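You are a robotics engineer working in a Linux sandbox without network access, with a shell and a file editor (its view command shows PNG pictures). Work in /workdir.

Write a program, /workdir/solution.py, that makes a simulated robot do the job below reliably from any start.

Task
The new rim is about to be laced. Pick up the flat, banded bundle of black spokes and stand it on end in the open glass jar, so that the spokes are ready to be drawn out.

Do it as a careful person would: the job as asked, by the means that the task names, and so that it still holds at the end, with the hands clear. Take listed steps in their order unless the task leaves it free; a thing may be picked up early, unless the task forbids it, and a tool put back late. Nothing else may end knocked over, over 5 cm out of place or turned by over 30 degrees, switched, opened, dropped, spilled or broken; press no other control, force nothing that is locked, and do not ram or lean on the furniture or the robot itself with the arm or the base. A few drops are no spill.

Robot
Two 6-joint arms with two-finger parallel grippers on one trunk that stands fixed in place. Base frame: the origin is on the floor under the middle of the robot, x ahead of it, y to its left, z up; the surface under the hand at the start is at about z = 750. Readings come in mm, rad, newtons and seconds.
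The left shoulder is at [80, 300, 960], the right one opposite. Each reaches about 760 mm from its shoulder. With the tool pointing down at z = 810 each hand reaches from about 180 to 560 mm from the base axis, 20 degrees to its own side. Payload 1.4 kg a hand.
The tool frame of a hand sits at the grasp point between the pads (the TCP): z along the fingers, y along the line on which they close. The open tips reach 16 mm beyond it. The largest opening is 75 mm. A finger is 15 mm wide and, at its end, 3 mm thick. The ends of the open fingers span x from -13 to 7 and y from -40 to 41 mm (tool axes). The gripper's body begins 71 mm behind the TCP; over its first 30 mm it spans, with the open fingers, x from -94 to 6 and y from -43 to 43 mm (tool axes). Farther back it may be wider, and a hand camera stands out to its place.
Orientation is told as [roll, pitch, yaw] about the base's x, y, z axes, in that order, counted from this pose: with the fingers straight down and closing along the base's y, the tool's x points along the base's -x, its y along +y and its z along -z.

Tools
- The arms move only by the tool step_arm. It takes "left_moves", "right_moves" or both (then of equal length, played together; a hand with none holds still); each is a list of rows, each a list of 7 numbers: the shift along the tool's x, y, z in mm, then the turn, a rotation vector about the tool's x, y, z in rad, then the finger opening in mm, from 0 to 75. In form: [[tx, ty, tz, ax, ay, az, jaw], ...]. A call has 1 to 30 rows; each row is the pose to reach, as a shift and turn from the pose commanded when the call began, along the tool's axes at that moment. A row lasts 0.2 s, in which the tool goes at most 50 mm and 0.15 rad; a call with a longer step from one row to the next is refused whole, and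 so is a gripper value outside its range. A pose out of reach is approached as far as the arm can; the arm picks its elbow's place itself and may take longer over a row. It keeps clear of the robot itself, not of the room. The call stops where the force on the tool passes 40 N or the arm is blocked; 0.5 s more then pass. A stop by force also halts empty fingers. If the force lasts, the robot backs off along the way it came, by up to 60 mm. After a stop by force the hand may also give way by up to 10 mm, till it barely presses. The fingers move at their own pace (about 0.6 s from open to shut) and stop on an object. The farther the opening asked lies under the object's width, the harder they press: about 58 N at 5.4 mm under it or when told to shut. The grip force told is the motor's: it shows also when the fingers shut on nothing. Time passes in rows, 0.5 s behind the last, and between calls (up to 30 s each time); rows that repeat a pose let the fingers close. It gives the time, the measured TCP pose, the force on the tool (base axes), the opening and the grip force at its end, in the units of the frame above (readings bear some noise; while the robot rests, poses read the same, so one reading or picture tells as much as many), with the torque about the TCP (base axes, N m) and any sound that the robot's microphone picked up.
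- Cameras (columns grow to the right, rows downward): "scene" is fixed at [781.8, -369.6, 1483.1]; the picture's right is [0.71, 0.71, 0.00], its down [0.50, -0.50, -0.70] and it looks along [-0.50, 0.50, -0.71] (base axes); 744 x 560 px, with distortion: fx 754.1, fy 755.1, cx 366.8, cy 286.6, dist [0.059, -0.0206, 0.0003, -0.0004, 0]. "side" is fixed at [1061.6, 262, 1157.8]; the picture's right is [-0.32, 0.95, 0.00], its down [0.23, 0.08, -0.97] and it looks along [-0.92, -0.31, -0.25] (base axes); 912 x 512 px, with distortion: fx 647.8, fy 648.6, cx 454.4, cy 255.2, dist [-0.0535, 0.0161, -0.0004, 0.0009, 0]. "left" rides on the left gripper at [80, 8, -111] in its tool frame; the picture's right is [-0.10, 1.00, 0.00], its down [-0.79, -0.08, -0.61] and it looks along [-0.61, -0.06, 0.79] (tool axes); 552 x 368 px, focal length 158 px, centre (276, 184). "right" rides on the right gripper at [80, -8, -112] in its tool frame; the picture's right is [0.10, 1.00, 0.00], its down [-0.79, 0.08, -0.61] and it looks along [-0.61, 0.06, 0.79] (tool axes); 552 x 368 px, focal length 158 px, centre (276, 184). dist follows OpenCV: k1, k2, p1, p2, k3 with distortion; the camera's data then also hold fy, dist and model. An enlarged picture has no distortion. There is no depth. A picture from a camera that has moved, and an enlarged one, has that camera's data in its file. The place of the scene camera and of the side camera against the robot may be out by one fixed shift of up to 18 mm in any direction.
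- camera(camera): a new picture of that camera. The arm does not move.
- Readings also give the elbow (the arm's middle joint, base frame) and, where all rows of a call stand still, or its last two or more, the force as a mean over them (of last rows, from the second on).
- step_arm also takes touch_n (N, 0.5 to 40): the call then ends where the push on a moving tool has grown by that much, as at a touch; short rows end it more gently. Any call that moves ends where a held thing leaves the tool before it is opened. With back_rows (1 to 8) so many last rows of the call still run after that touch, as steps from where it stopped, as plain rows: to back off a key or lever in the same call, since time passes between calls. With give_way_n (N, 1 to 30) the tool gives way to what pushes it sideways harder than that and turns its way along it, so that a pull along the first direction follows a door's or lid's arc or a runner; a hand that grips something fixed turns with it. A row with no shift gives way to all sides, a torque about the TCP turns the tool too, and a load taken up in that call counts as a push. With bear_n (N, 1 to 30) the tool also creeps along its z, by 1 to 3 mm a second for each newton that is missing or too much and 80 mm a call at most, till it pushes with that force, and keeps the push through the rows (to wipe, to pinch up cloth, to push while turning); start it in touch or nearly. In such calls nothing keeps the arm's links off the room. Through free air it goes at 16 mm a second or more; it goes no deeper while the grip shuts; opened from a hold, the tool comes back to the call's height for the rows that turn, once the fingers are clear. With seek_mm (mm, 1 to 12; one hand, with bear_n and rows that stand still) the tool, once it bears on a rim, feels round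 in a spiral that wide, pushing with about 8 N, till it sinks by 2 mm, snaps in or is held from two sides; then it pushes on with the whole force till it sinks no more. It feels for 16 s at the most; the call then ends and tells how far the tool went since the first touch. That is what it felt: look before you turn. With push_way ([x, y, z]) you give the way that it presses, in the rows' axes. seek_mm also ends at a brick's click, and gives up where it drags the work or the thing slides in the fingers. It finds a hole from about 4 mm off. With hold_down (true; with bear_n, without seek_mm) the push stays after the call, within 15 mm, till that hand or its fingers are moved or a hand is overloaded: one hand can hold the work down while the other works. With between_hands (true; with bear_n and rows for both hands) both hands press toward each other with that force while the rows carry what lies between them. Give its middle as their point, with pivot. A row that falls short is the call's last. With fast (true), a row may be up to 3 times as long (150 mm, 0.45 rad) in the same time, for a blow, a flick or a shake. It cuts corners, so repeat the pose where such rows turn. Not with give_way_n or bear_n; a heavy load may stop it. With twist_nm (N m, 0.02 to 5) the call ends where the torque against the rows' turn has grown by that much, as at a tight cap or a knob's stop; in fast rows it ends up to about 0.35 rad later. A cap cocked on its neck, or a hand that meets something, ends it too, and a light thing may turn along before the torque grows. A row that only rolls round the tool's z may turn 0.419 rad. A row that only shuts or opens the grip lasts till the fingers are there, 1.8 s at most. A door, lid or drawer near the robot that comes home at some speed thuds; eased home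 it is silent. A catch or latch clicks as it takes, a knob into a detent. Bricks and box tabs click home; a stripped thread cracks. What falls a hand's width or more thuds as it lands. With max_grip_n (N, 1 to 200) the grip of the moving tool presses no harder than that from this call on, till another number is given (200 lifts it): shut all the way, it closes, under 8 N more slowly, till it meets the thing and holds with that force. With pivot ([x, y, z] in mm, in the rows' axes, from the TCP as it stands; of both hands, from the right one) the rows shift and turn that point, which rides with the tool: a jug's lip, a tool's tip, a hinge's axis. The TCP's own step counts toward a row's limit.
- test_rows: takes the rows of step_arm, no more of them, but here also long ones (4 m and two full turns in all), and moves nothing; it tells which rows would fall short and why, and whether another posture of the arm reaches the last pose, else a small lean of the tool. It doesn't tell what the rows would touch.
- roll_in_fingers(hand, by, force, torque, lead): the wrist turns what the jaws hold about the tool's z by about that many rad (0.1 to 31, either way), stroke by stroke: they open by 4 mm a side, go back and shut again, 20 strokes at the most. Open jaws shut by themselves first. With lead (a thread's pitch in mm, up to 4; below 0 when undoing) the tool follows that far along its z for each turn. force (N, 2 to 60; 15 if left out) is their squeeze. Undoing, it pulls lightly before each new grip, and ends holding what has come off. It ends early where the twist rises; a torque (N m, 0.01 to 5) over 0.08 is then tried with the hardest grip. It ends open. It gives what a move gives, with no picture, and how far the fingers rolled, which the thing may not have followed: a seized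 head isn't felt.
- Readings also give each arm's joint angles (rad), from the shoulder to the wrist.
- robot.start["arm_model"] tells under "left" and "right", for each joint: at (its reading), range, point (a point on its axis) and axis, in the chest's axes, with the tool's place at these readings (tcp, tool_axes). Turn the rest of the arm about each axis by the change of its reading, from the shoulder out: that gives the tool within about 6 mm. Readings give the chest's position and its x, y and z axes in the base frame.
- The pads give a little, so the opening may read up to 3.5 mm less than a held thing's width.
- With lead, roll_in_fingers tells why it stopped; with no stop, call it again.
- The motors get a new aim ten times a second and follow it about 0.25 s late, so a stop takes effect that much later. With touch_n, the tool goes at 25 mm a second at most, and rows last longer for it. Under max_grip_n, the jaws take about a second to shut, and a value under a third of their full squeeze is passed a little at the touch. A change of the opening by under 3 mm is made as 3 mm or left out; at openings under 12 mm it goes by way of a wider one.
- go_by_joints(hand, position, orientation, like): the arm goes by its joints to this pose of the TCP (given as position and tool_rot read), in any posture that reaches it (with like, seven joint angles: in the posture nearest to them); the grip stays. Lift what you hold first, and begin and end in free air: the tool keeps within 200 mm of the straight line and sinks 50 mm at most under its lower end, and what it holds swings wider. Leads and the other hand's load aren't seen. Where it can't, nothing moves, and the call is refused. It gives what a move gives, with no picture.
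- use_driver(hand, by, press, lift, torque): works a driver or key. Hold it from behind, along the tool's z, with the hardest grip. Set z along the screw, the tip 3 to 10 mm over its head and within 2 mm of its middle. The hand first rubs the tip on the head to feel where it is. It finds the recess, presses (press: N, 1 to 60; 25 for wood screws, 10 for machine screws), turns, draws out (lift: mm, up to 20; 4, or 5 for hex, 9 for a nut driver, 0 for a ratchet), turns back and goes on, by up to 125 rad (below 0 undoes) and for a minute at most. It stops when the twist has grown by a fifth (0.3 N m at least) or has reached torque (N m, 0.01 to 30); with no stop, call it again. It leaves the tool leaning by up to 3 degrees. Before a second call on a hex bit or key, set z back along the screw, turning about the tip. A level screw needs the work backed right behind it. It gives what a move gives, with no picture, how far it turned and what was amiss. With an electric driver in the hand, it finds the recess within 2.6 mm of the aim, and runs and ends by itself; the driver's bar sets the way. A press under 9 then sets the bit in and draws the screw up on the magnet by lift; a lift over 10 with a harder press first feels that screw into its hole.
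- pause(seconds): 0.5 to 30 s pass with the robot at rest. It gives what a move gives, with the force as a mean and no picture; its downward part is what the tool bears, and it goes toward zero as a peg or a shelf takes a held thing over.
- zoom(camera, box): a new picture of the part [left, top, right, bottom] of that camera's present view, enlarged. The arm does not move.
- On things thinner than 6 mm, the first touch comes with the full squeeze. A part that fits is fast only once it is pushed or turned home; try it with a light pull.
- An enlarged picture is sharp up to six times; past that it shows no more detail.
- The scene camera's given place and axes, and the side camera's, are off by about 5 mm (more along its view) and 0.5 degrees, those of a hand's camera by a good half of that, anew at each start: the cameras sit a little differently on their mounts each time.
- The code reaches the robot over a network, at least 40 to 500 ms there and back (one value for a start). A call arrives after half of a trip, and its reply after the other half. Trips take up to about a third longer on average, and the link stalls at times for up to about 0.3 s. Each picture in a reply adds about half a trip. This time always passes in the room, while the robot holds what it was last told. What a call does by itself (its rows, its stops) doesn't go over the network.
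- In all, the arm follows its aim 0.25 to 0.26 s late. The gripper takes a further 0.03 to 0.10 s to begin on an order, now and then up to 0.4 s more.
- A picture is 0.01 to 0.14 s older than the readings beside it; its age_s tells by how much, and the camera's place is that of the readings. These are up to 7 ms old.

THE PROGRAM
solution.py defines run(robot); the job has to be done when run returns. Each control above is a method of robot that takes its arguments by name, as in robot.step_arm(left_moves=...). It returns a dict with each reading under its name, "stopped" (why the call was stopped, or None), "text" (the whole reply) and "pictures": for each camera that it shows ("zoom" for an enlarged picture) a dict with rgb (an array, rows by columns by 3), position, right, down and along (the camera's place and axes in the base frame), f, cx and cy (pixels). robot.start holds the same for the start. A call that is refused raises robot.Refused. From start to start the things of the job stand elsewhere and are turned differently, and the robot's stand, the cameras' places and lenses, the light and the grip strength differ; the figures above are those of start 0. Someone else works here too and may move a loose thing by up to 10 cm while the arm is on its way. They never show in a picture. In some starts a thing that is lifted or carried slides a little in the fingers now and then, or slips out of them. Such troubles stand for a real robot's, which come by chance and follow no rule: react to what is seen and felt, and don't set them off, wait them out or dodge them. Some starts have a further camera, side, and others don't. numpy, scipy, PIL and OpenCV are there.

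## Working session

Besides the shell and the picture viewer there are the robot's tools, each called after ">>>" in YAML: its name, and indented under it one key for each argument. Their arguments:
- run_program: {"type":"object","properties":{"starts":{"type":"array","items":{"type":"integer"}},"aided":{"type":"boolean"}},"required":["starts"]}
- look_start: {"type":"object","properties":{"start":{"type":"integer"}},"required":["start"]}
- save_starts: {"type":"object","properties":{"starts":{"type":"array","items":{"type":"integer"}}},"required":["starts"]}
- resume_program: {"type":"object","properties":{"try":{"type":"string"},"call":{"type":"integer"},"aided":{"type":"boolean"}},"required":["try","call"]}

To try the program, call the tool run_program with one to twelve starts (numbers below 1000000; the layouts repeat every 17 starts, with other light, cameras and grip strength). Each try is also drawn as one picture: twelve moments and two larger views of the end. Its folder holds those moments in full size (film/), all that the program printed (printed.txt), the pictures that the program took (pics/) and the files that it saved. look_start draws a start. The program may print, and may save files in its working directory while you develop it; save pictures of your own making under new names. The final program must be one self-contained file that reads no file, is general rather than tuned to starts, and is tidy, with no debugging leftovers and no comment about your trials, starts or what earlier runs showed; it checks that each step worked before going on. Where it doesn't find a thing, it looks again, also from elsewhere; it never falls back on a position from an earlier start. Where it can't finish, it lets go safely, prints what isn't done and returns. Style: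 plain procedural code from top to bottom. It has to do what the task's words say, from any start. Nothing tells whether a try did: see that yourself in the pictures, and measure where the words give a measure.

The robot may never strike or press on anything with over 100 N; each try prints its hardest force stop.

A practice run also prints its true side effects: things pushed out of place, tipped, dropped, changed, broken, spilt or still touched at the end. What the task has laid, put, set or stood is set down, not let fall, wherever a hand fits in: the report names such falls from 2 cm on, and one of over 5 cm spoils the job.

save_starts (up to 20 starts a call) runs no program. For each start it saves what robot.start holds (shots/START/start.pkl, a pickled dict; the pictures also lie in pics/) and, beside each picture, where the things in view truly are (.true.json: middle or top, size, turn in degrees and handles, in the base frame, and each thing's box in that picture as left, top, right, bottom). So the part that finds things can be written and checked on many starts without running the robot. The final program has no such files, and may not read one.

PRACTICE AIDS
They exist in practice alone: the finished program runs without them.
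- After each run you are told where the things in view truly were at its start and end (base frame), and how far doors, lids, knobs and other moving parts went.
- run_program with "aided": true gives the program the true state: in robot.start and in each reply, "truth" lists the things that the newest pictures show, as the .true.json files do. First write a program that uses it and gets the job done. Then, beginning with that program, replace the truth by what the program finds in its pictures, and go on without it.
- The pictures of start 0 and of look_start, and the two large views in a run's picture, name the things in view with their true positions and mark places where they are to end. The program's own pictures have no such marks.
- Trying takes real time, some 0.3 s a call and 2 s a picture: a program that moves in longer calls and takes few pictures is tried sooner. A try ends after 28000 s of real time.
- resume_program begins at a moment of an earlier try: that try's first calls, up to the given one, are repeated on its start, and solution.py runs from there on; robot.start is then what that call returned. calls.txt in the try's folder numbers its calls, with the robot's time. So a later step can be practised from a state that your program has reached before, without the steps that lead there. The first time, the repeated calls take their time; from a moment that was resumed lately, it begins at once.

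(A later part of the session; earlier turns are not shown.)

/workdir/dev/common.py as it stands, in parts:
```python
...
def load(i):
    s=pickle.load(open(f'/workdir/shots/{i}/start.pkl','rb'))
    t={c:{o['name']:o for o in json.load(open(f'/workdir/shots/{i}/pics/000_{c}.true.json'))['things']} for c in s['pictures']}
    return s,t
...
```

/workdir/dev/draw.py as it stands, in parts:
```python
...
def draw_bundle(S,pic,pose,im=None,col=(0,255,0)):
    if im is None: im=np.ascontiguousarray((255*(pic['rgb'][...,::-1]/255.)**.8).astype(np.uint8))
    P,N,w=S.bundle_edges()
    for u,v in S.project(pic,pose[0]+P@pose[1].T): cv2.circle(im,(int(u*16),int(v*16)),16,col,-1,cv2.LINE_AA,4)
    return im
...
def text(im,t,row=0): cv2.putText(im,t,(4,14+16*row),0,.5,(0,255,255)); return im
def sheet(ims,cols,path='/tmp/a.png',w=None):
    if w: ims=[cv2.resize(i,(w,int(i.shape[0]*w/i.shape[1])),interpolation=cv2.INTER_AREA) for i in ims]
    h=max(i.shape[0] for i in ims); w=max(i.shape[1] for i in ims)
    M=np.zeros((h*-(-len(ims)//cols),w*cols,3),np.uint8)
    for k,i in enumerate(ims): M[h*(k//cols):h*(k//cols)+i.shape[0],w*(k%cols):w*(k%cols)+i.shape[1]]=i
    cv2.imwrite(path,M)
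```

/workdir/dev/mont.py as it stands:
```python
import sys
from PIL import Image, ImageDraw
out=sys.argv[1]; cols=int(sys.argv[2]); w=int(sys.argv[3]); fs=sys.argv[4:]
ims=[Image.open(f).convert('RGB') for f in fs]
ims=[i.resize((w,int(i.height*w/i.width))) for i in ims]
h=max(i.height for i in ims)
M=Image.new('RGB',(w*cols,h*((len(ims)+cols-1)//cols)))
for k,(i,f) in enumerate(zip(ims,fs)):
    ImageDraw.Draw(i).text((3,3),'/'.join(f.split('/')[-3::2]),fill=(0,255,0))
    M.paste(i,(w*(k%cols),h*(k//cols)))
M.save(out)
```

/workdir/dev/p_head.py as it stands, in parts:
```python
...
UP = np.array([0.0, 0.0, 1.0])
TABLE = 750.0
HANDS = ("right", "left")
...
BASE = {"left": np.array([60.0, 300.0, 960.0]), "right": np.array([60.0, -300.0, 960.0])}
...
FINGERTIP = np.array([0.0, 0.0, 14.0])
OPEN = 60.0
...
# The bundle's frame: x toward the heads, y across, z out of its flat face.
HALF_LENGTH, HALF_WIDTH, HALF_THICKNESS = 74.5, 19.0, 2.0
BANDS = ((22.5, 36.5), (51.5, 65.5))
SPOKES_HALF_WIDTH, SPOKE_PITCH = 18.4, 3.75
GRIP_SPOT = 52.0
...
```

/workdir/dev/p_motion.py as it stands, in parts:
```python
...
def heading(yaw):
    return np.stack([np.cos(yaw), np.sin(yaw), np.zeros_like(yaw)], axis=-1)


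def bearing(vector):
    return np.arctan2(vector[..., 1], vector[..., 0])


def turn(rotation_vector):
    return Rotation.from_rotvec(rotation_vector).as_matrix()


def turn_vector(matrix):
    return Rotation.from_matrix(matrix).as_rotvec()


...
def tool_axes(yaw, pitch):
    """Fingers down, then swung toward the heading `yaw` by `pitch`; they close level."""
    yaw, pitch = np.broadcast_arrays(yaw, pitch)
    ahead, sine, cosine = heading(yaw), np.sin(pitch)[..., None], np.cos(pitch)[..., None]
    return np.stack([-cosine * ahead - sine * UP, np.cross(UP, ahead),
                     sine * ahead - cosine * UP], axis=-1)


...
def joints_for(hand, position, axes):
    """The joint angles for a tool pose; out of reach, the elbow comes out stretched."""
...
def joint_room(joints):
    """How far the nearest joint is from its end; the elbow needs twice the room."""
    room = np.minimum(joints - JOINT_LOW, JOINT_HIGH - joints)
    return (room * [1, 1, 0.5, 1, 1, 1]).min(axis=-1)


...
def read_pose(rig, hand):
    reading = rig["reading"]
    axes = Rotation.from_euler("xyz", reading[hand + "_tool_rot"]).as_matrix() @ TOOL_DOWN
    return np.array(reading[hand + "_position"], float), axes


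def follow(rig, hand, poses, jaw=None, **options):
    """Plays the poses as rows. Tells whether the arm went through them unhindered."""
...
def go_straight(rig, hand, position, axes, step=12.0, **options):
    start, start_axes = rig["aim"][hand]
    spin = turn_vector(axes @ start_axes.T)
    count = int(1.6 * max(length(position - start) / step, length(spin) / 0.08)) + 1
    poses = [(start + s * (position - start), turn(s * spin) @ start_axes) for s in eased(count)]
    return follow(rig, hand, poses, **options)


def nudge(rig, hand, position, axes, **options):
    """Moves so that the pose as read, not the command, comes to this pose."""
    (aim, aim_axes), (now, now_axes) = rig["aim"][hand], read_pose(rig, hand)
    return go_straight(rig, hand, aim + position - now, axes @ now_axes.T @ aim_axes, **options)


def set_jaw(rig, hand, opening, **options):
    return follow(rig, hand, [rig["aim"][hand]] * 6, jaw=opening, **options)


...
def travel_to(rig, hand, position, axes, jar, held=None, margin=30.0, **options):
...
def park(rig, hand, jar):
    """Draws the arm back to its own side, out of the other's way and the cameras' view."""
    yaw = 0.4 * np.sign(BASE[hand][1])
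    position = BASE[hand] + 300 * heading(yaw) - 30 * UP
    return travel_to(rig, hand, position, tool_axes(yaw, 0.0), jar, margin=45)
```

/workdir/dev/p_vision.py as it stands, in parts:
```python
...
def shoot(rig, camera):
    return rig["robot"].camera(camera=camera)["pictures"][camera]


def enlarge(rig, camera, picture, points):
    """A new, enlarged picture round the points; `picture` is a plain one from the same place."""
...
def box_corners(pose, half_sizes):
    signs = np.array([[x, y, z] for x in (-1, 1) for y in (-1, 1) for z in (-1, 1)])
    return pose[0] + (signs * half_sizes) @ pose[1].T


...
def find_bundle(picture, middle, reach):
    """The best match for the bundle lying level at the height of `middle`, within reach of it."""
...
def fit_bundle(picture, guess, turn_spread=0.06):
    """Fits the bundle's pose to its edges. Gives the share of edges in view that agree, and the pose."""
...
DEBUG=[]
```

```bash
cd /workdir/dev; cat p_vision.py; echo ------; cat vis.py; echo -----; cat common.py draw.py t_data1.py
```

```text
# ---------------------------------------------------------------- seeing

def project(picture, points):
    """Pixel places of points; those behind the camera land far outside the picture."""
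    offset = points - picture["position"]
    depth = np.maximum(offset @ picture["along"], 1e-3)
    x = np.clip(offset @ picture["right"] / depth, -5, 5)
    y = np.clip(offset @ picture["down"] / depth, -5, 5)
    if picture.get("dist") is not None:
        k1, k2, p1, p2, k3 = picture["dist"][:5]
        r2 = np.minimum(x * x + y * y, 1.5)
        gain = 1 + r2 * (k1 + r2 * (k2 + r2 * k3))
        x, y = (x * gain + 2 * p1 * x * y + p2 * (r2 + 2 * x * x),
                y * gain + 2 * p2 * x * y + p1 * (r2 + 2 * y * y))
    return np.stack([picture["cx"] + picture["f"] * x,
                     picture["cy"] + picture.get("fy", picture["f"]) * y], axis=-1)


def in_view(picture, pixels, border=2.0):
    height, width = picture["rgb"].shape[:2]
    return ((pixels > border) & (pixels < np.array([width, height]) - 1 - border)).all(axis=-1)


def pixels_per_mm(picture, point):
    return picture["f"] / max((point - picture["position"]) @ picture["along"], 50.0)


def sample(image, pixels):
    """The image's values at the pixel places, zero outside it."""
    flat = pixels.reshape(-1, 2).astype(np.float32)
    grid = np.resize(flat, (len(flat) // 1024 + 1, 1024, 2))
    values = cv2.remap(image, grid, None, cv2.INTER_LINEAR).reshape(-1, *image.shape[2:])
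    return values[:len(flat)].reshape(pixels.shape[:-1] + image.shape[2:])


def tone(picture, blur):
    """Log brightness, weighted so that the wood stands out from the spokes."""
    rgb = picture["rgb"].astype(np.float32)
    return cv2.GaussianBlur(np.log((rgb @ np.float32([0.9, 0.35, -0.35])).clip(0) + 20), (0, 0), blur)


def shoot(rig, camera):
    return rig["robot"].camera(camera=camera)["pictures"][camera]


def enlarge(rig, camera, picture, points):
    """A new, enlarged picture round the points; `picture` is a plain one from the same place."""
    size = np.array(picture["rgb"].shape[1::-1], float)
    pixels = np.clip(project(picture, points), 0, size)
    low, high = pixels.min(axis=0), pixels.max(axis=0)
    half = np.clip(((high - low) / size).max(), 0.2, 0.95) * size / 2
    middle = np.clip((low + high) / 2, half, size - half)
    box = [int(value) for value in (*(middle - half), *(middle + half))]
    return rig["robot"].zoom(camera=camera, box=box)["pictures"]["zoom"]


def box_corners(pose, half_sizes):
    signs = np.array([[x, y, z] for x in (-1, 1) for y in (-1, 1) for z in (-1, 1)])
    return pose[0] + (signs * half_sizes) @ pose[1].T


def bundle_pattern(along, across):
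    """The bundle's brightness against the table: bands 1, spokes -1."""
    body = (abs(along) < HALF_LENGTH) & (abs(across) < HALF_WIDTH)
    banded = sum((along > start) & (along < end) for start, end in BANDS)
    return (body * (2.0 * banded - 1)).astype(np.float32)


def find_bundle(picture, middle, reach):
    """The best match for the bundle lying level at the height of `middle`, within reach of it."""
    step = 2.0
    along, across = np.meshgrid(np.arange(-86, 87, step), np.arange(-30, 31, step))
    template = cv2.GaussianBlur(bundle_pattern(along, across), (0, 0), 0.8)
    half = int((reach + 90) / step)
    x, y = np.meshgrid(*[np.arange(-half, half + 1) * step] * 2)
    image = tone(picture, max(0.5, pixels_per_mm(picture, middle)))
    grain = np.random.default_rng(0).normal(0, 0.05, x.shape).astype(np.float32)
    top = sample(image - np.median(image), project(picture, middle + np.stack([x, y, 0 * x], axis=-1)))
    best = (-1.0, None)
    for degrees in range(0, 360, 4):
        spin = cv2.getRotationMatrix2D((half, half), degrees, 1)
        match = cv2.matchTemplate(cv2.warpAffine(top, spin, top.shape) + grain, template,
                                  cv2.TM_CCOEFF_NORMED)
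        _, score, _, corner = cv2.minMaxLoc(match)
        if score > best[0]:
            centre = np.array(corner) + (np.array(template.shape[::-1]) - 1) / 2
            place = (cv2.invertAffineTransform(spin) @ np.r_[centre, 1] - half) * step
            best = score, (middle + np.r_[place, 0], turn(np.radians(degrees) * UP))
    return best


def bundle_edges():
    """Short pieces of the bundle's edges: middles, normals toward the brighter side, weights."""
    pieces = [[x, side * SPOKES_HALF_WIDTH, 1, 0, side, 0, 1]
              for side in (-1, 1) for x in (*np.arange(-61, 18, 6), 44)]
    (first, second), (third, fourth) = BANDS
    for y in np.arange(-4, 5) * SPOKE_PITCH:
        pieces += [[x, y, z, way, 0, 0, weight] for x, z, way, weight in (
            (-HALF_LENGTH, 1, -1, 0.2), (first, 2, 1, 0.7), (second, 2, -1, 1),
            (third, 2, 1, 0.7), (fourth, 2, -1, 0.2), (HALF_LENGTH, 1, 1, 0.2))]
    pieces = np.array(pieces, float)
    return pieces[:, :3], pieces[:, 3:6], pieces[:, 6]


def fit_bundle(picture, guess, turn_spread=0.06):
    """Fits the bundle's pose to its edges. Gives the share of edges in view that agree, and the pose."""
    points, normals, weights = bundle_edges()
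    tangents = np.cross(UP, normals)
    scale = pixels_per_mm(picture, guess[0])
    image = tone(picture, max(0.6, 0.2 * scale))
    spreads = np.r_[20.0, 20.0, 20.0, np.ones(3) * turn_spread]
    offsets = np.arange(-12, 12.01, 0.15)
    strips = (points[:, None, None] + offsets[:, None, None] * normals[:, None, None]
              + np.linspace(-0.45, 0.45, 10)[:, None] * SPOKE_PITCH * tangents[:, None, None])

    def posed(change):
        return guess[0] + guess[1] @ change[:3], guess[1] @ turn(change[3:])

    def pixels_of(change, local):
        position, axes = posed(change)
        return project(picture, position + local @ axes.T)

    change = np.zeros(6)
    for reach, blur in ((8, 1.6), (6, 1.6), (4, 1.2), (2.5, 0.9), (1.5, 0.6), (1.0, 0.5)):
        pixels = pixels_of(change, strips)
        steps = gaussian_filter1d(sample(image, pixels).mean(axis=-1), blur / 0.15, order=1) * blur / 0.06
        visible = in_view(picture, pixels[:, abs(offsets) < reach + 2 * blur]).all(axis=(1, 2))
        best = np.where(abs(offsets) < reach, steps, -1).argmax(axis=1)
        height = steps[np.arange(len(steps)), best]
        seen = visible & (height > 0.15) & (abs(offsets[best]) < reach - 0.15)
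        if seen.sum() < 20:
            return 0.0, guess
        peaks = (steps - 0.8 * height[:, None]).clip(1e-9) * (abs(offsets - offsets[best, None]) < 1.5 * blur)
        found = points + (peaks @ offsets / peaks.sum(axis=1))[:, None] * normals
        targets = pixels_of(change, found)
        across = (pixels_of(change, found + tangents) - targets) @ [[0, 1], [-1, 0]]
        across /= length(across)[:, None] + 1e-9
        noise = max(0.1 * reach * scale, 0.25)

        def misfit(trial):
            errors = dot(pixels_of(trial, points) - targets, across) * weights * seen / noise
            return np.r_[errors, 0.5 * trial / spreads]

        change = least_squares(misfit, change, loss="soft_l1", x_scale=spreads, max_nfev=30).x
    agree = seen & (abs(misfit(change)[:-6]) < 4)
    DEBUG.append((found - points, seen))
    return agree.sum() / max(visible.sum(), 60), posed(change)
DEBUG=[]

------
import cv2
import numpy as np
from scipy.optimize import least_squares
from scipy.spatial.transform import Rotation as Rot
from common import project
TABLE=750.; UP=np.array([0,0,1.])
def sample(image, uv):
    flat = np.nan_to_num(uv).clip(-9999, 9999).reshape(-1, 2).astype(np.float32)
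    count = len(flat)
    flat = np.resize(flat, (-(-count // 1024), 1024, 2))
    out = cv2.remap(image, flat, None, cv2.INTER_LINEAR, borderMode=cv2.BORDER_CONSTANT)
    return out.reshape(-1, *image.shape[2:])[:count].reshape(*uv.shape[:-1], *image.shape[2:])

def tone(pic, blur):
    rgb = pic['rgb'].astype(np.float32)
    return cv2.GaussianBlur(np.log(0.6*rgb[...,0]+0.4*rgb[...,1] + 25), (0, 0), blur)

def find_bundle(pic, middle, reach):
    step=2.
    u,v=np.meshgrid(np.arange(-86,87,step),np.arange(-30,31,step))
    body=(abs(u)<75)&(abs(v)<19)
    band=body&((abs(u-29.5)<7)|(abs(u-58)<7))
    template=cv2.GaussianBlur((2.0*band-body).astype(np.float32),(0,0),0.8)
    n=int((reach+90)/step)
    gx,gy=np.meshgrid(np.arange(-n,n+1)*step,np.arange(-n,n+1)*step)
    uv=project(pic,np.stack([gx+middle[0],gy+middle[1],0*gx+TABLE+3],-1))
    H,W=pic['rgb'].shape[:2]
    scale=pic['f']/np.linalg.norm(np.r_[middle[:2],TABLE]-pic['position'])
    I=tone(pic,max(.5,scale))
    top=sample(I-I.mean(),uv)
    best=[]
    for deg in range(0,360,5):
        M=cv2.getRotationMatrix2D((n,n),deg,1)
        fit=cv2.matchTemplate(cv2.warpAffine(top,M,top.shape)+NOISE[:2*n+1,:2*n+1],template,cv2.TM_CCOEFF_NORMED)
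        _,score,_,(a,b)=cv2.minMaxLoc(fit)
        xy=cv2.invertAffineTransform(M)@[a+43,b+15,1]
        best.append((score,np.r_[(xy-n)*step+middle[:2],TABLE+2],np.radians(deg)))
    return sorted(best,key=lambda b:-b[0])
NOISE=np.random.default_rng(0).normal(0,.05,(1200,1200)).astype(np.float32)

RINGS=((42.8,103,1.),(44.3,86,.8),(50,71,.4),(49,2,.3))
def edge_field(pic, blur):
    I=tone(pic,blur)
    gx,gy=cv2.Sobel(I,-1,1,0)/8,cv2.Sobel(I,-1,0,1)/8
    J=cv2.GaussianBlur(np.dstack([gx*gx-gy*gy,2*gx*gy,gx*gx+gy*gy]),(0,0),1.2*blur)
    floor=3*np.median(J[...,2])
    return J[...,:2]/(J[...,2:]+floor)
def jar_outline(view,n=36):
    th=np.linspace(0,2*np.pi,n,endpoint=False)
    out=np.stack([np.cos(th),np.sin(th),0*th],-1); tan=np.cross(UP,out)
    P=[r*out+z*UP for r,z,w in RINGS]; T=[tan]*len(RINGS); Wt=[np.full(n,w) for r,z,w in RINGS]
    return np.vstack(P),np.vstack(T),np.concatenate(Wt)
def jar_scores(pic,field,places):
    P,T,w=jar_outline(None)
    X=places[:,None]+P
    uv=project(pic,X); t=project(pic,X+T)-uv
    t/=np.linalg.norm(t,axis=-1,keepdims=True)+1e-9
    f=sample(field,uv)
    s=-(f[...,0]*(t[...,0]**2-t[...,1]**2)+f[...,1]*2*t[...,0]*t[...,1])
    return s@w/w.sum()
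-----
import pickle,json,glob,cv2
import numpy as np
def load(i):
    s=pickle.load(open(f'/workdir/shots/{i}/start.pkl','rb'))
    t={c:{o['name']:o for o in json.load(open(f'/workdir/shots/{i}/pics/000_{c}.true.json'))['things']} for c in s['pictures']}
    return s,t
def project(p,P):
    P=np.asarray(P,float)-p['position']
    z=P@p['along']; x=P@p['right']/z; y=P@p['down']/z
    if 'dist' in p:
        k1,k2,p1,p2,k3=p['dist']; r2=x*x+y*y; g=1+r2*(k1+r2*(k2+r2*k3))
        x,y=x*g+2*p1*x*y+p2*(r2+2*x*x),y*g+p1*(r2+2*y*y)+2*p2*x*y
    return np.stack([p['cx']+p['f']*x,p['cy']+p.get('fy',p['f'])*y],-1)
def corners(o):
    a=np.radians(o['yaw']); u=np.array([np.cos(a),np.sin(a),0]); v=np.array([-u[1],u[0],0]); w=np.array([0,0,1.])
    s=np.array(o['size'])/2
    return np.array([np.array(o['centre'])+i*s[0]*u+j*s[1]*v+k*s[2]*w for i in(-1,1) for j in(-1,1) for k in (-1,1)])
import cv2, numpy as np
def draw_bundle(S,pic,pose,im=None,col=(0,255,0)):
    if im is None: im=np.ascontiguousarray((255*(pic['rgb'][...,::-1]/255.)**.8).astype(np.uint8))
    P,N,w=S.bundle_edges()
    for u,v in S.project(pic,pose[0]+P@pose[1].T): cv2.circle(im,(int(u*16),int(v*16)),16,col,-1,cv2.LINE_AA,4)
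    return im
def draw_jar(S,pic,pose,im=None,col=(0,255,0)):
    if im is None: im=np.ascontiguousarray((255*(pic['rgb'][...,::-1]/255.)**.8).astype(np.uint8))
    th=np.linspace(0,2*np.pi,36,endpoint=False)
    for r,z,w in S.JAR_RINGS:
        for u,v in S.project(pic,pose[0]+(r*S.heading(th)+z*S.UP)@pose[1].T): cv2.circle(im,(int(u*16),int(v*16)),14,col,-1,cv2.LINE_AA,4)
    return im
def text(im,t,row=0): cv2.putText(im,t,(4,14+16*row),0,.5,(0,255,255)); return im
def sheet(ims,cols,path='/tmp/a.png',w=None):
    if w: ims=[cv2.resize(i,(w,int(i.shape[0]*w/i.shape[1])),interpolation=cv2.INTER_AREA) for i in ims]
    h=max(i.shape[0] for i in ims); w=max(i.shape[1] for i in ims)
    M=np.zeros((h*-(-len(ims)//cols),w*cols,3),np.uint8)
    for k,i in enumerate(ims): M[h*(k//cols):h*(k//cols)+i.shape[0],w*(k%cols):w*(k%cols)+i.shape[1]]=i
    cv2.imwrite(path,M)

def project(p,P):
    P=np.asarray(P,float)-p['position']
    z=P@p['along']; x=P@p['right']/z; y=P@p['down']/z
    return np.stack([p['cx']+p['f']*x,p['cy']+p.get('fy',p['f'])*y],-1)
def run(robot):
    import pickle
    LOG=[]
    rig={'robot':robot,'reading':robot.start,'jaw':{h:OPEN for h in HANDS}}
    rig['aim']={h:read_pose(rig,h) for h in HANDS}
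    T={o['name']:o for o in robot.start['truth']}
    c=np.array(T['bundle of spokes']['centre']); yaw=np.radians(T['bundle of spokes']['yaw']); jar=np.r_[T['glass jar']['centre'][:2],TABLE]
    for h in HANDS: print('park',park(rig,h,jar))
    LOG.append(('scene',robot.camera(camera='scene'),None))
    opts=[]
    for h in HANDS:
        for a in (0,.17,.3):
            R=tool_axes(yaw,-a); p=c+GRIP_SPOT*heading(yaw)-R@FINGERTIP
            opts.append((min(joint_room(joints_for(h,p+dz*UP,R)) for dz in (0,50))+a*.5,h,a,p,R))
    m,h,a,p,R=max(opts,key=lambda o:o[0]); print(m,h,a)
    def look(tag):
        x=robot.camera(camera=h); LOG.append((tag,x,rig['reading'],h))
        x=robot.zoom(camera=h,box=[126,0,426,200]); LOG.append((tag+'z',x,rig['reading'],h))
        print(tag,np.round(read_pose(rig,h)[0]-rig['aim'][h][0],1),rig['reading']['stopped'])
    out=heading(bearing(p-BASE[h]))
    print(travel_to(rig,h,p+130*UP-40*out,R,jar)); look('high')
    print(go_straight(rig,h,p+55*UP,R)); look('mid')
    print(go_straight(rig,h,p+50*UP-35*heading(yaw),R)); look('back')
    print(go_straight(rig,h,p+30*UP,R)); look('low')
    print(go_straight(rig,h,p+30*UP,turn(.08*heading(yaw))@R)); look('roll')
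    print(go_straight(rig,h,p+30*UP+12*R[:,1],turn(-.08*heading(yaw))@R)); look('roll2')
    pickle.dump(LOG,open('log.pkl','wb'))
```

```bash
cd /workdir; python3 dev/mont.py /tmp/m.png 2 744 start0/pics/000_scene.png start0/pics/000_side.png start0/pics/000_left.png start0/pics/000_right.png; ls runs; ls runs/006_start5 runs/006_start5/pics; cat runs/006_start5/printed.txt
```

```text
002_start4
003_start2
006_start11
006_start16
006_start2
006_start5
runs/006_start5:
calls.txt
film
film.png
log.pkl
pics
printed.txt
solution.py

runs/006_start5/pics:
000_left.json
000_left.png
000_right.json
000_right.png
000_scene.json
000_scene.png
000_side.json
000_side.png
004_scene.json
004_scene.png
007_right.json
007_right.png
008_zoom.json
008_zoom.png
010_right.json
010_right.png
011_zoom.json
011_zoom.png
014_right.json
014_right.png
015_zoom.json
015_zoom.png
018_right.json
018_right.png
019_zoom.json
019_zoom.png
021_right.json
021_right.png
022_zoom.json
022_zoom.png
025_right.json
025_right.png
026_zoom.json
026_zoom.png
park True
park True
0.5091484200430905 right 0
True
high [ 0.4 -1.6  1.6] None
True
mid [-2.8 -1.1  3.5] None
True
back [-1.4  1.1 -4. ] None
True
low [-0.  -1.4  3.5] None
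True
roll [-0.3  1.3  3.2] None
True
roll2 [-0.4 -1.1 -4.1] None
```

View /tmp/m.png

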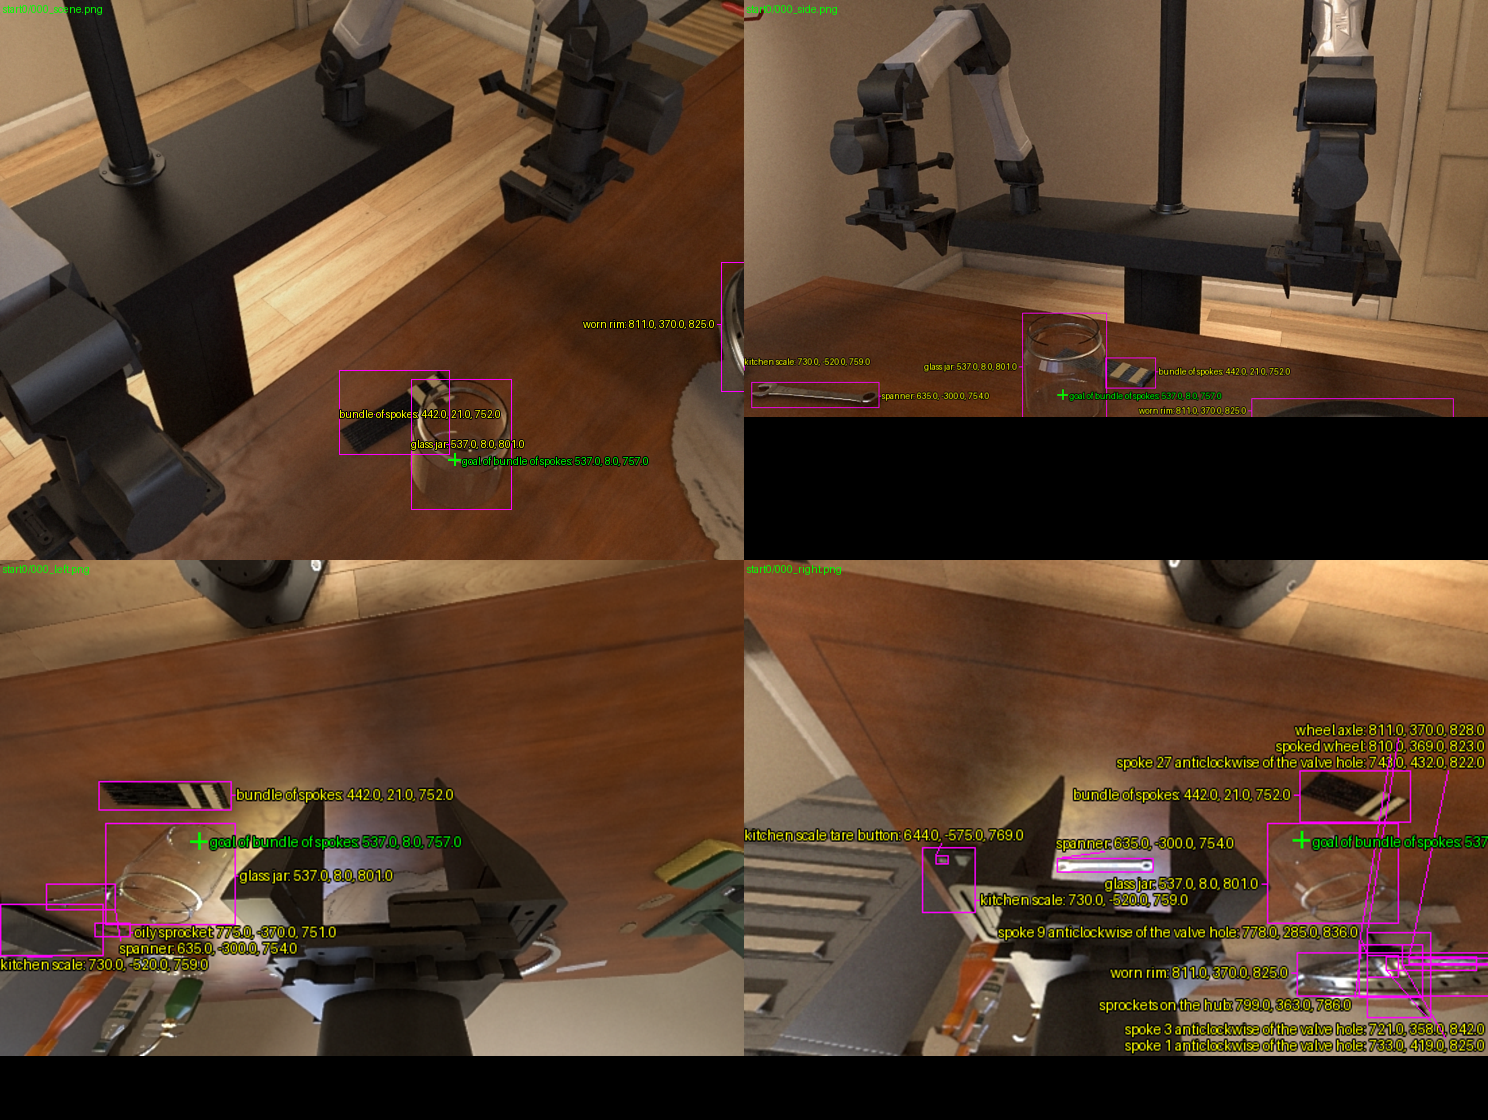

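```bash
cd /workdir/dev; python3 - <<'E'
import re
s=open('p_head.py').read()
s=s.replace("BANDS = ((22.5, 36.5), (51.5, 65.5))","BANDS = ((22.4, 36.8), (51.0, 65.4))").replace("HALF_LENGTH, HALF_WIDTH, HALF_THICKNESS = 74.5,","HALF_LENGTH, HALF_WIDTH, HALF_THICKNESS = 74.2,").replace("SPOKE_PITCH = 18.4,","SPOKE_PITCH = 18.45,")
open('p_head.py','w').write(s)
s=open('p_vision.py').read()
s=s.replace("    DEBUG.append((found - points, seen))\n","").replace("DEBUG=[]\n","").replace("for x in (*np.arange(-61, 18, 6), 44)]","for x in np.arange(-61, 18, 6)]")
open('p_vision.py','w').write(s.rstrip()+"\n")
E
cat > t_grasp1.py <<'E'

def run(robot):
    import pickle
    LOG=[]
    rig={'robot':robot,'reading':robot.start,'jaw':{h:OPEN for h in HANDS}}
    rig['aim']={h:read_pose(rig,h) for h in HANDS}
    T={o['name']:o for o in robot.start['truth']}
    c=np.array(T['bundle of spokes']['centre']); yaw=np.radians(T['bundle of spokes']['yaw']); jar=np.r_[T['glass jar']['centre'][:2],TABLE]
    for h in HANDS: park(rig,h,jar)
    opts=[]
    for h in HANDS:
        for a in (A_TILT,):
            R=tool_axes(yaw,-a); p=c+GRIP_SPOT*heading(yaw)-R@FINGERTIP
            opts.append((min(joint_room(joints_for(h,p+dz*UP,R)) for dz in (0,50)),h,a,p,R))
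    m,h,a,p,R=max(opts,key=lambda o:o[0]); print(m,h,a)
    def state(tag):
        r=rig['reading']; P,A=read_pose(rig,h)
        print(tag,'lag',np.round(P-rig['aim'][h][0],1),'z',round(P[2],1),'rot',np.round(np.degrees(turn_vector(rig['aim'][h][1].T@A)),1),'F',r[h+'_contact_force'],'gap',r[h+'_finger_gap'],r[h+'_gripper_force'],r['stopped'])
    def look(tag,guess=None):
        pic=shoot(rig,h)
        if guess is None:
            sc,guess=find_bundle(pic,c,130)
        z=enlarge(rig,h,pic,box_corners(guess,[95,40,10]))
        q,pose=fit_bundle(z,guess,.1)
        P,A=read_pose(rig,h)
        LOG.append((tag,pic,z,rig['reading'],h,pose))
        print(tag,'q',round(q,2),np.round(pose[0]-c,1),np.round(np.degrees(turn_vector(turn(yaw*UP).T@pose[1])),1),'in tool',np.round(A.T@(pose[0]-P),1),np.round(np.degrees(turn_vector((A@tool_axes(0.,-a).T).T@pose[1])),1))
        return pose
    def grip(pose):
        R=pose[1]@tool_axes(0.,-a)
        return pose[0]+pose[1]@[GRIP_SPOT,0,-2]-R@FINGERTIP,R
    out=heading(bearing(p-BASE[h]))
    travel_to(rig,h,p+110*UP-20*out,R,jar); pose=look('high')
    p,R=grip((pose[0],turn(bearing(pose[1][:,0])*UP)))
    nudge(rig,h,p+50*UP-35*heading(yaw),R); pose=look('back',pose)
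    p,R=grip(pose)
    nudge(rig,h,p+25*UP,R); state('low'); pose=look('low',pose)
    p,R=grip(pose)
    nudge(rig,h,p+10*UP,R); state('10')
    for k in range(7):
        follow(rig,h,[(rig['aim'][h][0]-4*UP,rig['aim'][h][1])]*3); state('down')
        if k in (2,6): look('d%d'%k,pose)
    LOG.append(('scene',shoot(rig,'scene')))
    set_jaw(rig,h,0.); state('shut'); pose=look('shut',pose)
    P0,A0=read_pose(rig,h); held=A0.T@(pose[0]-P0),A0.T@pose[1]
    go_straight(rig,h,rig['aim'][h][0]+60*UP,rig['aim'][h][1]); state('lift')
    P,A=read_pose(rig,h); look('lift',(P+A@held[0],A@held[1]))
    robot.pause(seconds=3)
    look('lift2',(P+A@held[0],A@held[1]))
    pic=shoot(rig,'scene'); LOG.append(('scene',enlarge(rig,'scene',pic,box_corners((P,A),[90,90,90]))))
    pickle.dump(LOG,open('log.pkl','wb'))
A_TILT=0.17
E
cat p_head.py p_motion.py p_vision.py t_grasp1.py > ../solution.py
```

```text
(no output)
```

>>> run_program:
  starts: [5,2]
  aided: true

```text
start 5: the program ran to its end; ended at 51 s after 35 calls; force stops 0; side effects: black spokes is still touched; picture: runs/007_start5/film.png
truly, at the start (base frame, mm): bundle of spokes middle [418.0, -110.0, 752.0], turned 89.0 degrees; glass jar middle [600.0, 100.0, 801.0], turned -90.0 degrees; spoke nipple middle [663.0, 340.0, 876.0], turned 37.0 degrees; spoke nipple middle [658.0, 374.0, 870.0], turned 27.0 degrees; spanner middle [635.0, -300.0, 754.0], turned -78.0 degrees; spoke nipple middle [675.0, 306.0, 878.0], turned 32.0 degrees; spoke nipple middle [661.0, 409.0, 863.0], turned 42.0 degrees; spoke nipple middle [694.0, 276.0, 878.0], turned 31.0 degrees; spoke nipple middle [718.0, 250.0, 875.0], turned 34.0 degrees; spoke 3 anticlockwise of the valve hole middle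 [721.0, 358.0, 842.0], turned to -0.0 degrees (shut 0.0, open 25.0); spoke 5 anticlockwise of the valve hole middle [724.0, 342.0, 842.0], turned to 0.0 degrees (shut 0.0, open 25.0); spoke 4 anticlockwise of the valve hole middle [728.0, 368.0, 867.0], turned to -0.0 degrees (shut 0.0, open 25.0); spoke nipple middle [748.0, 231.0, 870.0], turned 22.0 degrees; spoke 6 anticlockwise of the valve hole middle [756.0, 309.0, 867.0], turned to -0.0 degrees (shut 0.0, open 25.0); spoke 1 anticlockwise of the valve hole middle [733.0, 419.0, 825.0], turned to -0.0 degrees (shut 0.0, open 25.0); spoke 7 anticlockwise of the valve hole middle [765.0, 292.0, 842.0], turned to 0.0 degrees (shut 0.0, open 25.0)
truly, at the end (base frame, mm): bundle of spokes middle [411.0, -112.0, 775.0], turned 90.0 degrees; glass jar middle [600.0, 100.0, 801.0], turned -90.0 degrees; spoke nipple middle [658.0, 374.0, 870.0], turned 27.0 degrees; spoke nipple middle [661.0, 409.0, 863.0], turned 42.0 degrees; spanner middle [635.0, -300.0, 754.0], turned -78.0 degrees; spoke nipple middle [663.0, 340.0, 876.0], turned 37.0 degrees; spoke nipple middle [675.0, 306.0, 878.0], turned 32.0 degrees; axle nut middle [740.0, -235.0, 754.0], turned -90.0 degrees; spoke nipple middle [694.0, 276.0, 878.0], turned 31.0 degrees; spoke 3 anticlockwise of the valve hole middle [721.0, 358.0, 842.0], turned to -0.0 degrees (shut 0.0, open 25.0); spoke 4 anticlockwise of the valve hole middle [728.0, 368.0, 867.0], turned to -0.0 degrees (shut 0.0, open 25.0); spoke 5 anticlockwise of the valve hole middle [724.0, 342.0, 842.0], turned to 0.0 degrees (shut 0.0, open 25.0); spoke nipple middle [718.0, 250.0, 875.0], turned 34.0 degrees; spoke 6 anticlockwise of the valve hole middle [756.0, 309.0, 867.0],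 turned to -0.0 degrees (shut 0.0, open 25.0)
truly, parts that move: spoke 3 anticlockwise of the valve hole turns from 0 (shut) to 25 (open) degrees: -0 at the start, -0 to -0 on the way, -0 at the end; spoke 5 anticlockwise of the valve hole turns from 0 (shut) to 25 (open) degrees: 0 at the start, 0 to 0 on the way, 0 at the end; spoke 4 anticlockwise of the valve hole turns from 0 (shut) to 25 (open) degrees: -0 at the start, -0 to -0 on the way, -0 at the end; spoke 6 anticlockwise of the valve hole turns from 0 (shut) to 25 (open) degrees: -0 at the start, -0 to -0 on the way, -0 at the end; spoke 1 anticlockwise of the valve hole turns from 0 (shut) to 25 (open) degrees: -0 at the start, -0 to -0 on the way, -0 at the end; spoke 7 anticlockwise of the valve hole turns from 0 (shut) to 25 (open) degrees: 0 at the start, 0 to 0 on the way, 0 at the end; kitchen scale tare button slides from 0 (shut) to 2 (open) mm: -0 at the start, -0 to -0 on the way, -0 at the end; spoke 27 anticlockwise of the valve hole turns from 0 (shut) to 25 (open) degrees: -0 at the start, -0 to -0 on the way, -0 at the end
0.3137651768913705 right 0.17
high q 0.95 [-3.1 -7.   3.7] [0.4 3.4 1.1] in tool [ 27.7 -14.  129.4] [0.4 3.6 1.5]
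back q 0.98 [-0.8 -5.8  2.5] [1.6 2.9 0.9] in tool [11.5 -3.2 65.6] [ 1.8  3.1 -0.6]
low lag [ 1.5 -0.3  3.8] z 789.6 rot [ 0.2 -0.7 -0.1] F [-4.9, -5.5, 0.5] gap 60.2 0.0 None
low q 1.0 [-1.  -3.9  5.1] [1.7 2.6 1.2] in tool [41.8  2.1 42.5] [0.  0.  0.1]
10 lag [0.5 0.1 4.1] z 776.8 rot [ 0.  -0.4 -0.1] F [-1.0, -1.7, 1.8] gap 60.2 0.0 None
down lag [1.7 1.1 5.9] z 774.6 rot [ 0.3 -0.7  0.1] F [0.4, -2.0, 1.5] gap 60.2 0.0 None
down lag [1.3 0.6 5.4] z 770.1 rot [ 0.1 -0.4  0. ] F [-2.1, -2.2, 1.8] gap 60.2 0.0 None
down lag [1.5 0.9 9.2] z 769.9 rot [ 0.2 -0.6  0. ] F [-2.0, -1.9, 3.1] gap 60.2 0.1 None
d2 q 0.99 [ 0.  -2.5  4.8] [1.6 2.6 1.2] in tool [50.5 -1.3 24.5] [-0.  -0.2  0.1]
down lag [ 1.6  1.  12.9] z 769.6 rot [ 0.3 -0.4 -0.1] F [-3.9, -4.0, 5.0] gap 59.8 0.0 None
down lag [ 1.6  1.  16.9] z 769.6 rot [ 0.4 -0.3 -0. ] F [-4.5, -4.2, 5.7] gap 60.2 0.0 None
down lag [ 1.8  0.9 20.7] z 769.4 rot [ 0.5 -0.4 -0.1] F [-3.6, -3.1, 7.0] gap 60.2 0.4 None
down lag [ 1.9  0.8 24.6] z 769.3 rot [ 0.5 -0.2 -0.1] F [-4.7, -3.8, 8.1] gap 60.2 0.5 None
d6 q 1.0 [ 0.4 -2.5  3.9] [1.4 2.5 1.1] in tool [50.1 -1.  25.1] [ 0.1 -0.6 -0.1]
shut lag [ 1.7  0.5 24.7] z 769.4 rot [ 0.5  0.  -0.1] F [2.6, 2.9, 8.4] gap 37.8 55.8 None
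shut q 0.99 [-1.7 -3.5  3.8] [1.1 2.5 2.5] in tool [50.6  0.9 25.8] [-0.3 -0.8  1.2]
lift lag [ -2.7  -2.3 -11.8] z 792.9 rot [-0.7  0.5 -0.3] F [1.1, 1.4, -3.0] gap 37.8 56.7 None
lift q 1.0 [-6.5 -6.5 28.2] [2.7 3.  2.5] in tool [50.9  1.  25.4] [ 0.1 -0.8  1.2]
lift2 q 0.99 [-6.3 -6.2 28.5] [2.5 2.9 2.5] in tool [50.7  0.8 25. ] [-0.1 -1.   1.2]

start 2: the program ran to its end; ended at 48 s after 36 calls; force stops 0; side effects: black spokes is still touched; picture: runs/007_start2/film.png
truly, at the start (base frame, mm): bundle of spokes middle [455.0, -70.0, 752.0], turned 119.0 degrees; glass jar middle [600.0, 50.0, 801.0], turned -90.0 degrees; spoke nipple middle [658.0, 324.0, 870.0], turned 27.0 degrees; spoke nipple middle [663.0, 290.0, 876.0], turned 37.0 degrees; spoke nipple middle [661.0, 359.0, 863.0], turned 42.0 degrees; spanner middle [635.0, -350.0, 754.0], turned -78.0 degrees; spoke nipple middle [675.0, 256.0, 878.0], turned 32.0 degrees; spoke nipple middle [672.0, 392.0, 853.0], turned 23.0 degrees; spoke nipple middle [694.0, 226.0, 878.0], turned 31.0 degrees; spoke 3 anticlockwise of the valve hole middle [721.0, 308.0, 842.0], turned to -0.0 degrees (shut 0.0, open 25.0); spoke 5 anticlockwise of the valve hole middle [724.0, 292.0, 842.0], turned to 0.0 degrees (shut 0.0, open 25.0); spoke 4 anticlockwise of the valve hole middle [728.0, 318.0, 867.0], turned to -0.0 degrees (shut 0.0, open 25.0); spoke 2 anticlockwise of the valve hole middle [727.0, 333.0, 862.0], turned to -0.0 degrees (shut 0.0, open 25.0); spoke nipple middle [718.0, 200.0, 875.0], turned 34.0 degrees; spoke 1 anticlockwise of the valve hole middle [733.0, 369.0, 825.0], turned to -0.0 degrees (shut 0.0, open 25.0); spoke 27 anticlockwise of the valve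 hole middle [743.0, 382.0, 822.0], turned to -0.0 degrees (shut 0.0, open 25.0)
truly, at the end (base frame, mm): bundle of spokes middle [449.0, -70.0, 770.0], turned 118.0 degrees; glass jar middle [600.0, 50.0, 801.0], turned -90.0 degrees; spoke nipple middle [661.0, 359.0, 863.0], turned 42.0 degrees; spoke nipple middle [658.0, 324.0, 870.0], turned 27.0 degrees; spoke nipple middle [672.0, 392.0, 853.0], turned 23.0 degrees; spoke nipple middle [663.0, 290.0, 876.0], turned 37.0 degrees; spoke nipple middle [675.0, 256.0, 878.0], turned 32.0 degrees; spoke nipple middle [694.0, 226.0, 878.0], turned 31.0 degrees; spoke nipple middle [718.0, 200.0, 875.0], turned 34.0 degrees; spoke nipple middle [748.0, 181.0, 870.0], turned 22.0 degrees; spanner middle [635.0, -350.0, 754.0], turned -78.0 degrees; spoke 2 anticlockwise of the valve hole middle [727.0, 333.0, 862.0], turned to -0.0 degrees (shut 0.0, open 25.0); spoke 4 anticlockwise of the valve hole middle [728.0, 318.0, 867.0], turned to -0.0 degrees (shut 0.0, open 25.0); spoke 3 anticlockwise of the valve hole middle [721.0, 308.0, 842.0], turned to -0.0 degrees (shut 0.0, open 25.0); spoke 1 anticlockwise of the valve hole middle [733.0, 369.0, 825.0], turned to -0.0 degrees (shut 0.0, open 25.0); spoke 5 anticlockwise of the valve hole middle [724.0, 292.0, 842.0], turned to 0.0 degrees (shut 0.0, open 25.0)
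truly, parts that move: spoke 3 anticlockwise of the valve hole turns from 0 (shut) to 25 (open) degrees: -0 at the start, -0 to -0 on the way, -0 at the end; spoke 5 anticlockwise of the valve hole turns from 0 (shut) to 25 (open) degrees: 0 at the start, 0 to 0 on the way, 0 at the end; spoke 4 anticlockwise of the valve hole turns from 0 (shut) to 25 (open) degrees: -0 at the start, -0 to -0 on the way, -0 at the end; spoke 2 anticlockwise of the valve hole turns from 0 (shut) to 25 (open) degrees: -0 at the start, -0 to -0 on the way, -0 at the end; spoke 1 anticlockwise of the valve hole turns from 0 (shut) to 25 (open) degrees: -0 at the start, -0 to -0 on the way, -0 at the end; spoke 27 anticlockwise of the valve hole turns from 0 (shut) to 25 (open) degrees: -0 at the start, -0 to -0 on the way, -0 at the end; kitchen scale tare button slides from 0 (shut) to 2 (open) mm: -0 at the start, -0 to -0 on the way, -0 at the end
0.4107118049724816 right 0.17
high q 0.9 [-6.1 19.4  3.8] [-2.8 -1.3 -0.8] in tool [ 11.5 -24.  126.1] [-2.6 -0.7 -0.1]
back q 0.93 [-5.1 14.   2. ] [-2.2 -2.  -0.9] in tool [16.3  1.1 68.9] [-2.1 -1.9 -0.7]
low lag [ 2.1 -0.5  6.5] z 795.0 rot [0.5 0.1 0.1] F [-1.4, -3.0, 0.8] gap 60.1 0.1 None
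low q 0.95 [-7.8 15.5  0.8] [-2.3 -2.  -0.6] in tool [40.2  6.2 48.4] [ 0.1 -0.8  0.2]
10 lag [ 3.1 -0.5  4.9] z 774.9 rot [0.6 0.1 0.2] F [1.8, 2.3, 1.0] gap 60.1 0.1 None
down lag [3.9 0.1 7.2] z 773.2 rot [0.9 0.  0.2] F [-0.6, -0.4, 1.7] gap 60.1 0.1 None
down lag [ 3.3 -0.4  7.7] z 769.7 rot [0.7 0.2 0.2] F [-2.5, -2.6, 2.0] gap 59.8 0.1 None
down lag [ 3.4 -0.3 11.4] z 769.4 rot [0.8 0.2 0.2] F [-4.0, -3.2, 3.9] gap 59.8 0.1 None
d2 q 0.97 [-8.6 13.9  0.3] [-2.8 -2.1 -0.7] in tool [51.6  2.9 24.2] [-0.2 -0.2  0. ]
down lag [ 3.7 -0.3 15.1] z 769.1 rot [0.8 0.2 0.2] F [-4.2, -5.0, 4.2] gap 59.8 0.0 None
down lag [ 3.6 -0.2 18.6] z 768.6 rot [0.9 0.6 0.3] F [-4.8, -5.3, 6.4] gap 59.8 0.0 None
down lag [ 4.  -0.7 22.3] z 768.3 rot [1.  0.7 0.3] F [-4.9, -5.3, 7.2] gap 59.8 0.2 None
down lag [ 4.  -0.8 25.8] z 767.8 rot [1.1 1.2 0.4] F [-5.4, -5.9, 7.3] gap 59.8 0.0 None
d6 q 0.97 [-8.2 13.1 -1.6] [-2.9 -2.2 -0.8] in tool [51.3  3.2 25.4] [ 0.  -1.3 -0. ]
shut lag [ 6.4  1.1 25.5] z 767.5 rot [1.4 1.2 0.3] F [-2.2, -1.5, 6.7] gap 37.8 52.1 None
shut q 0.99 [-3.6 15.  -1.3] [-2.7 -2.4 -1.9] in tool [52.5  1.5 25. ] [ 0.6 -1.4 -1.2]
lift lag [ -3.1  -3.1 -13.3] z 788.7 rot [-1.2  0.4 -0.1] F [0.9, 0.1, -3.4] gap 37.6 53.2 None
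lift q 0.76 [-14.1  11.7  15.1] [-11.2  -5.7  -4.9] in tool [50.9  1.2 28.9] [-10.7  -4.   -4.1]
lift2 q 0.77 [-14.8  12.9  10.1] [ -8.9 -11.   -4. ] in tool [48.8  1.3 33.7] [-8.4 -9.3 -3.2]
```

```bash
cd /workdir/dev; cat p_head.py p_motion.py p_vision.py > core.py; cat > show.py <<'E'
import sys,pickle,cv2,numpy as np
import core as S
from draw import *
ims=[]
tags=sys.argv[1].split(',')
for d in sys.argv[2:]:
    for e in pickle.load(open(f'/workdir/runs/{d}/log.pkl','rb')):
        if e[0] not in tags: continue
        if len(e)==2: ims.append(text(np.ascontiguousarray((255*(e[1]['rgb'][...,::-1]/255.)**.7).astype(np.uint8)),e[0]))
        else: ims.append(text(draw_bundle(S,e[2],e[5]),e[0]))
sheet(ims,3,w=552)
E
python3 show.py d6,shut,lift,lift2,scene 007_start5 007_start2
```

```text
(no output)
```

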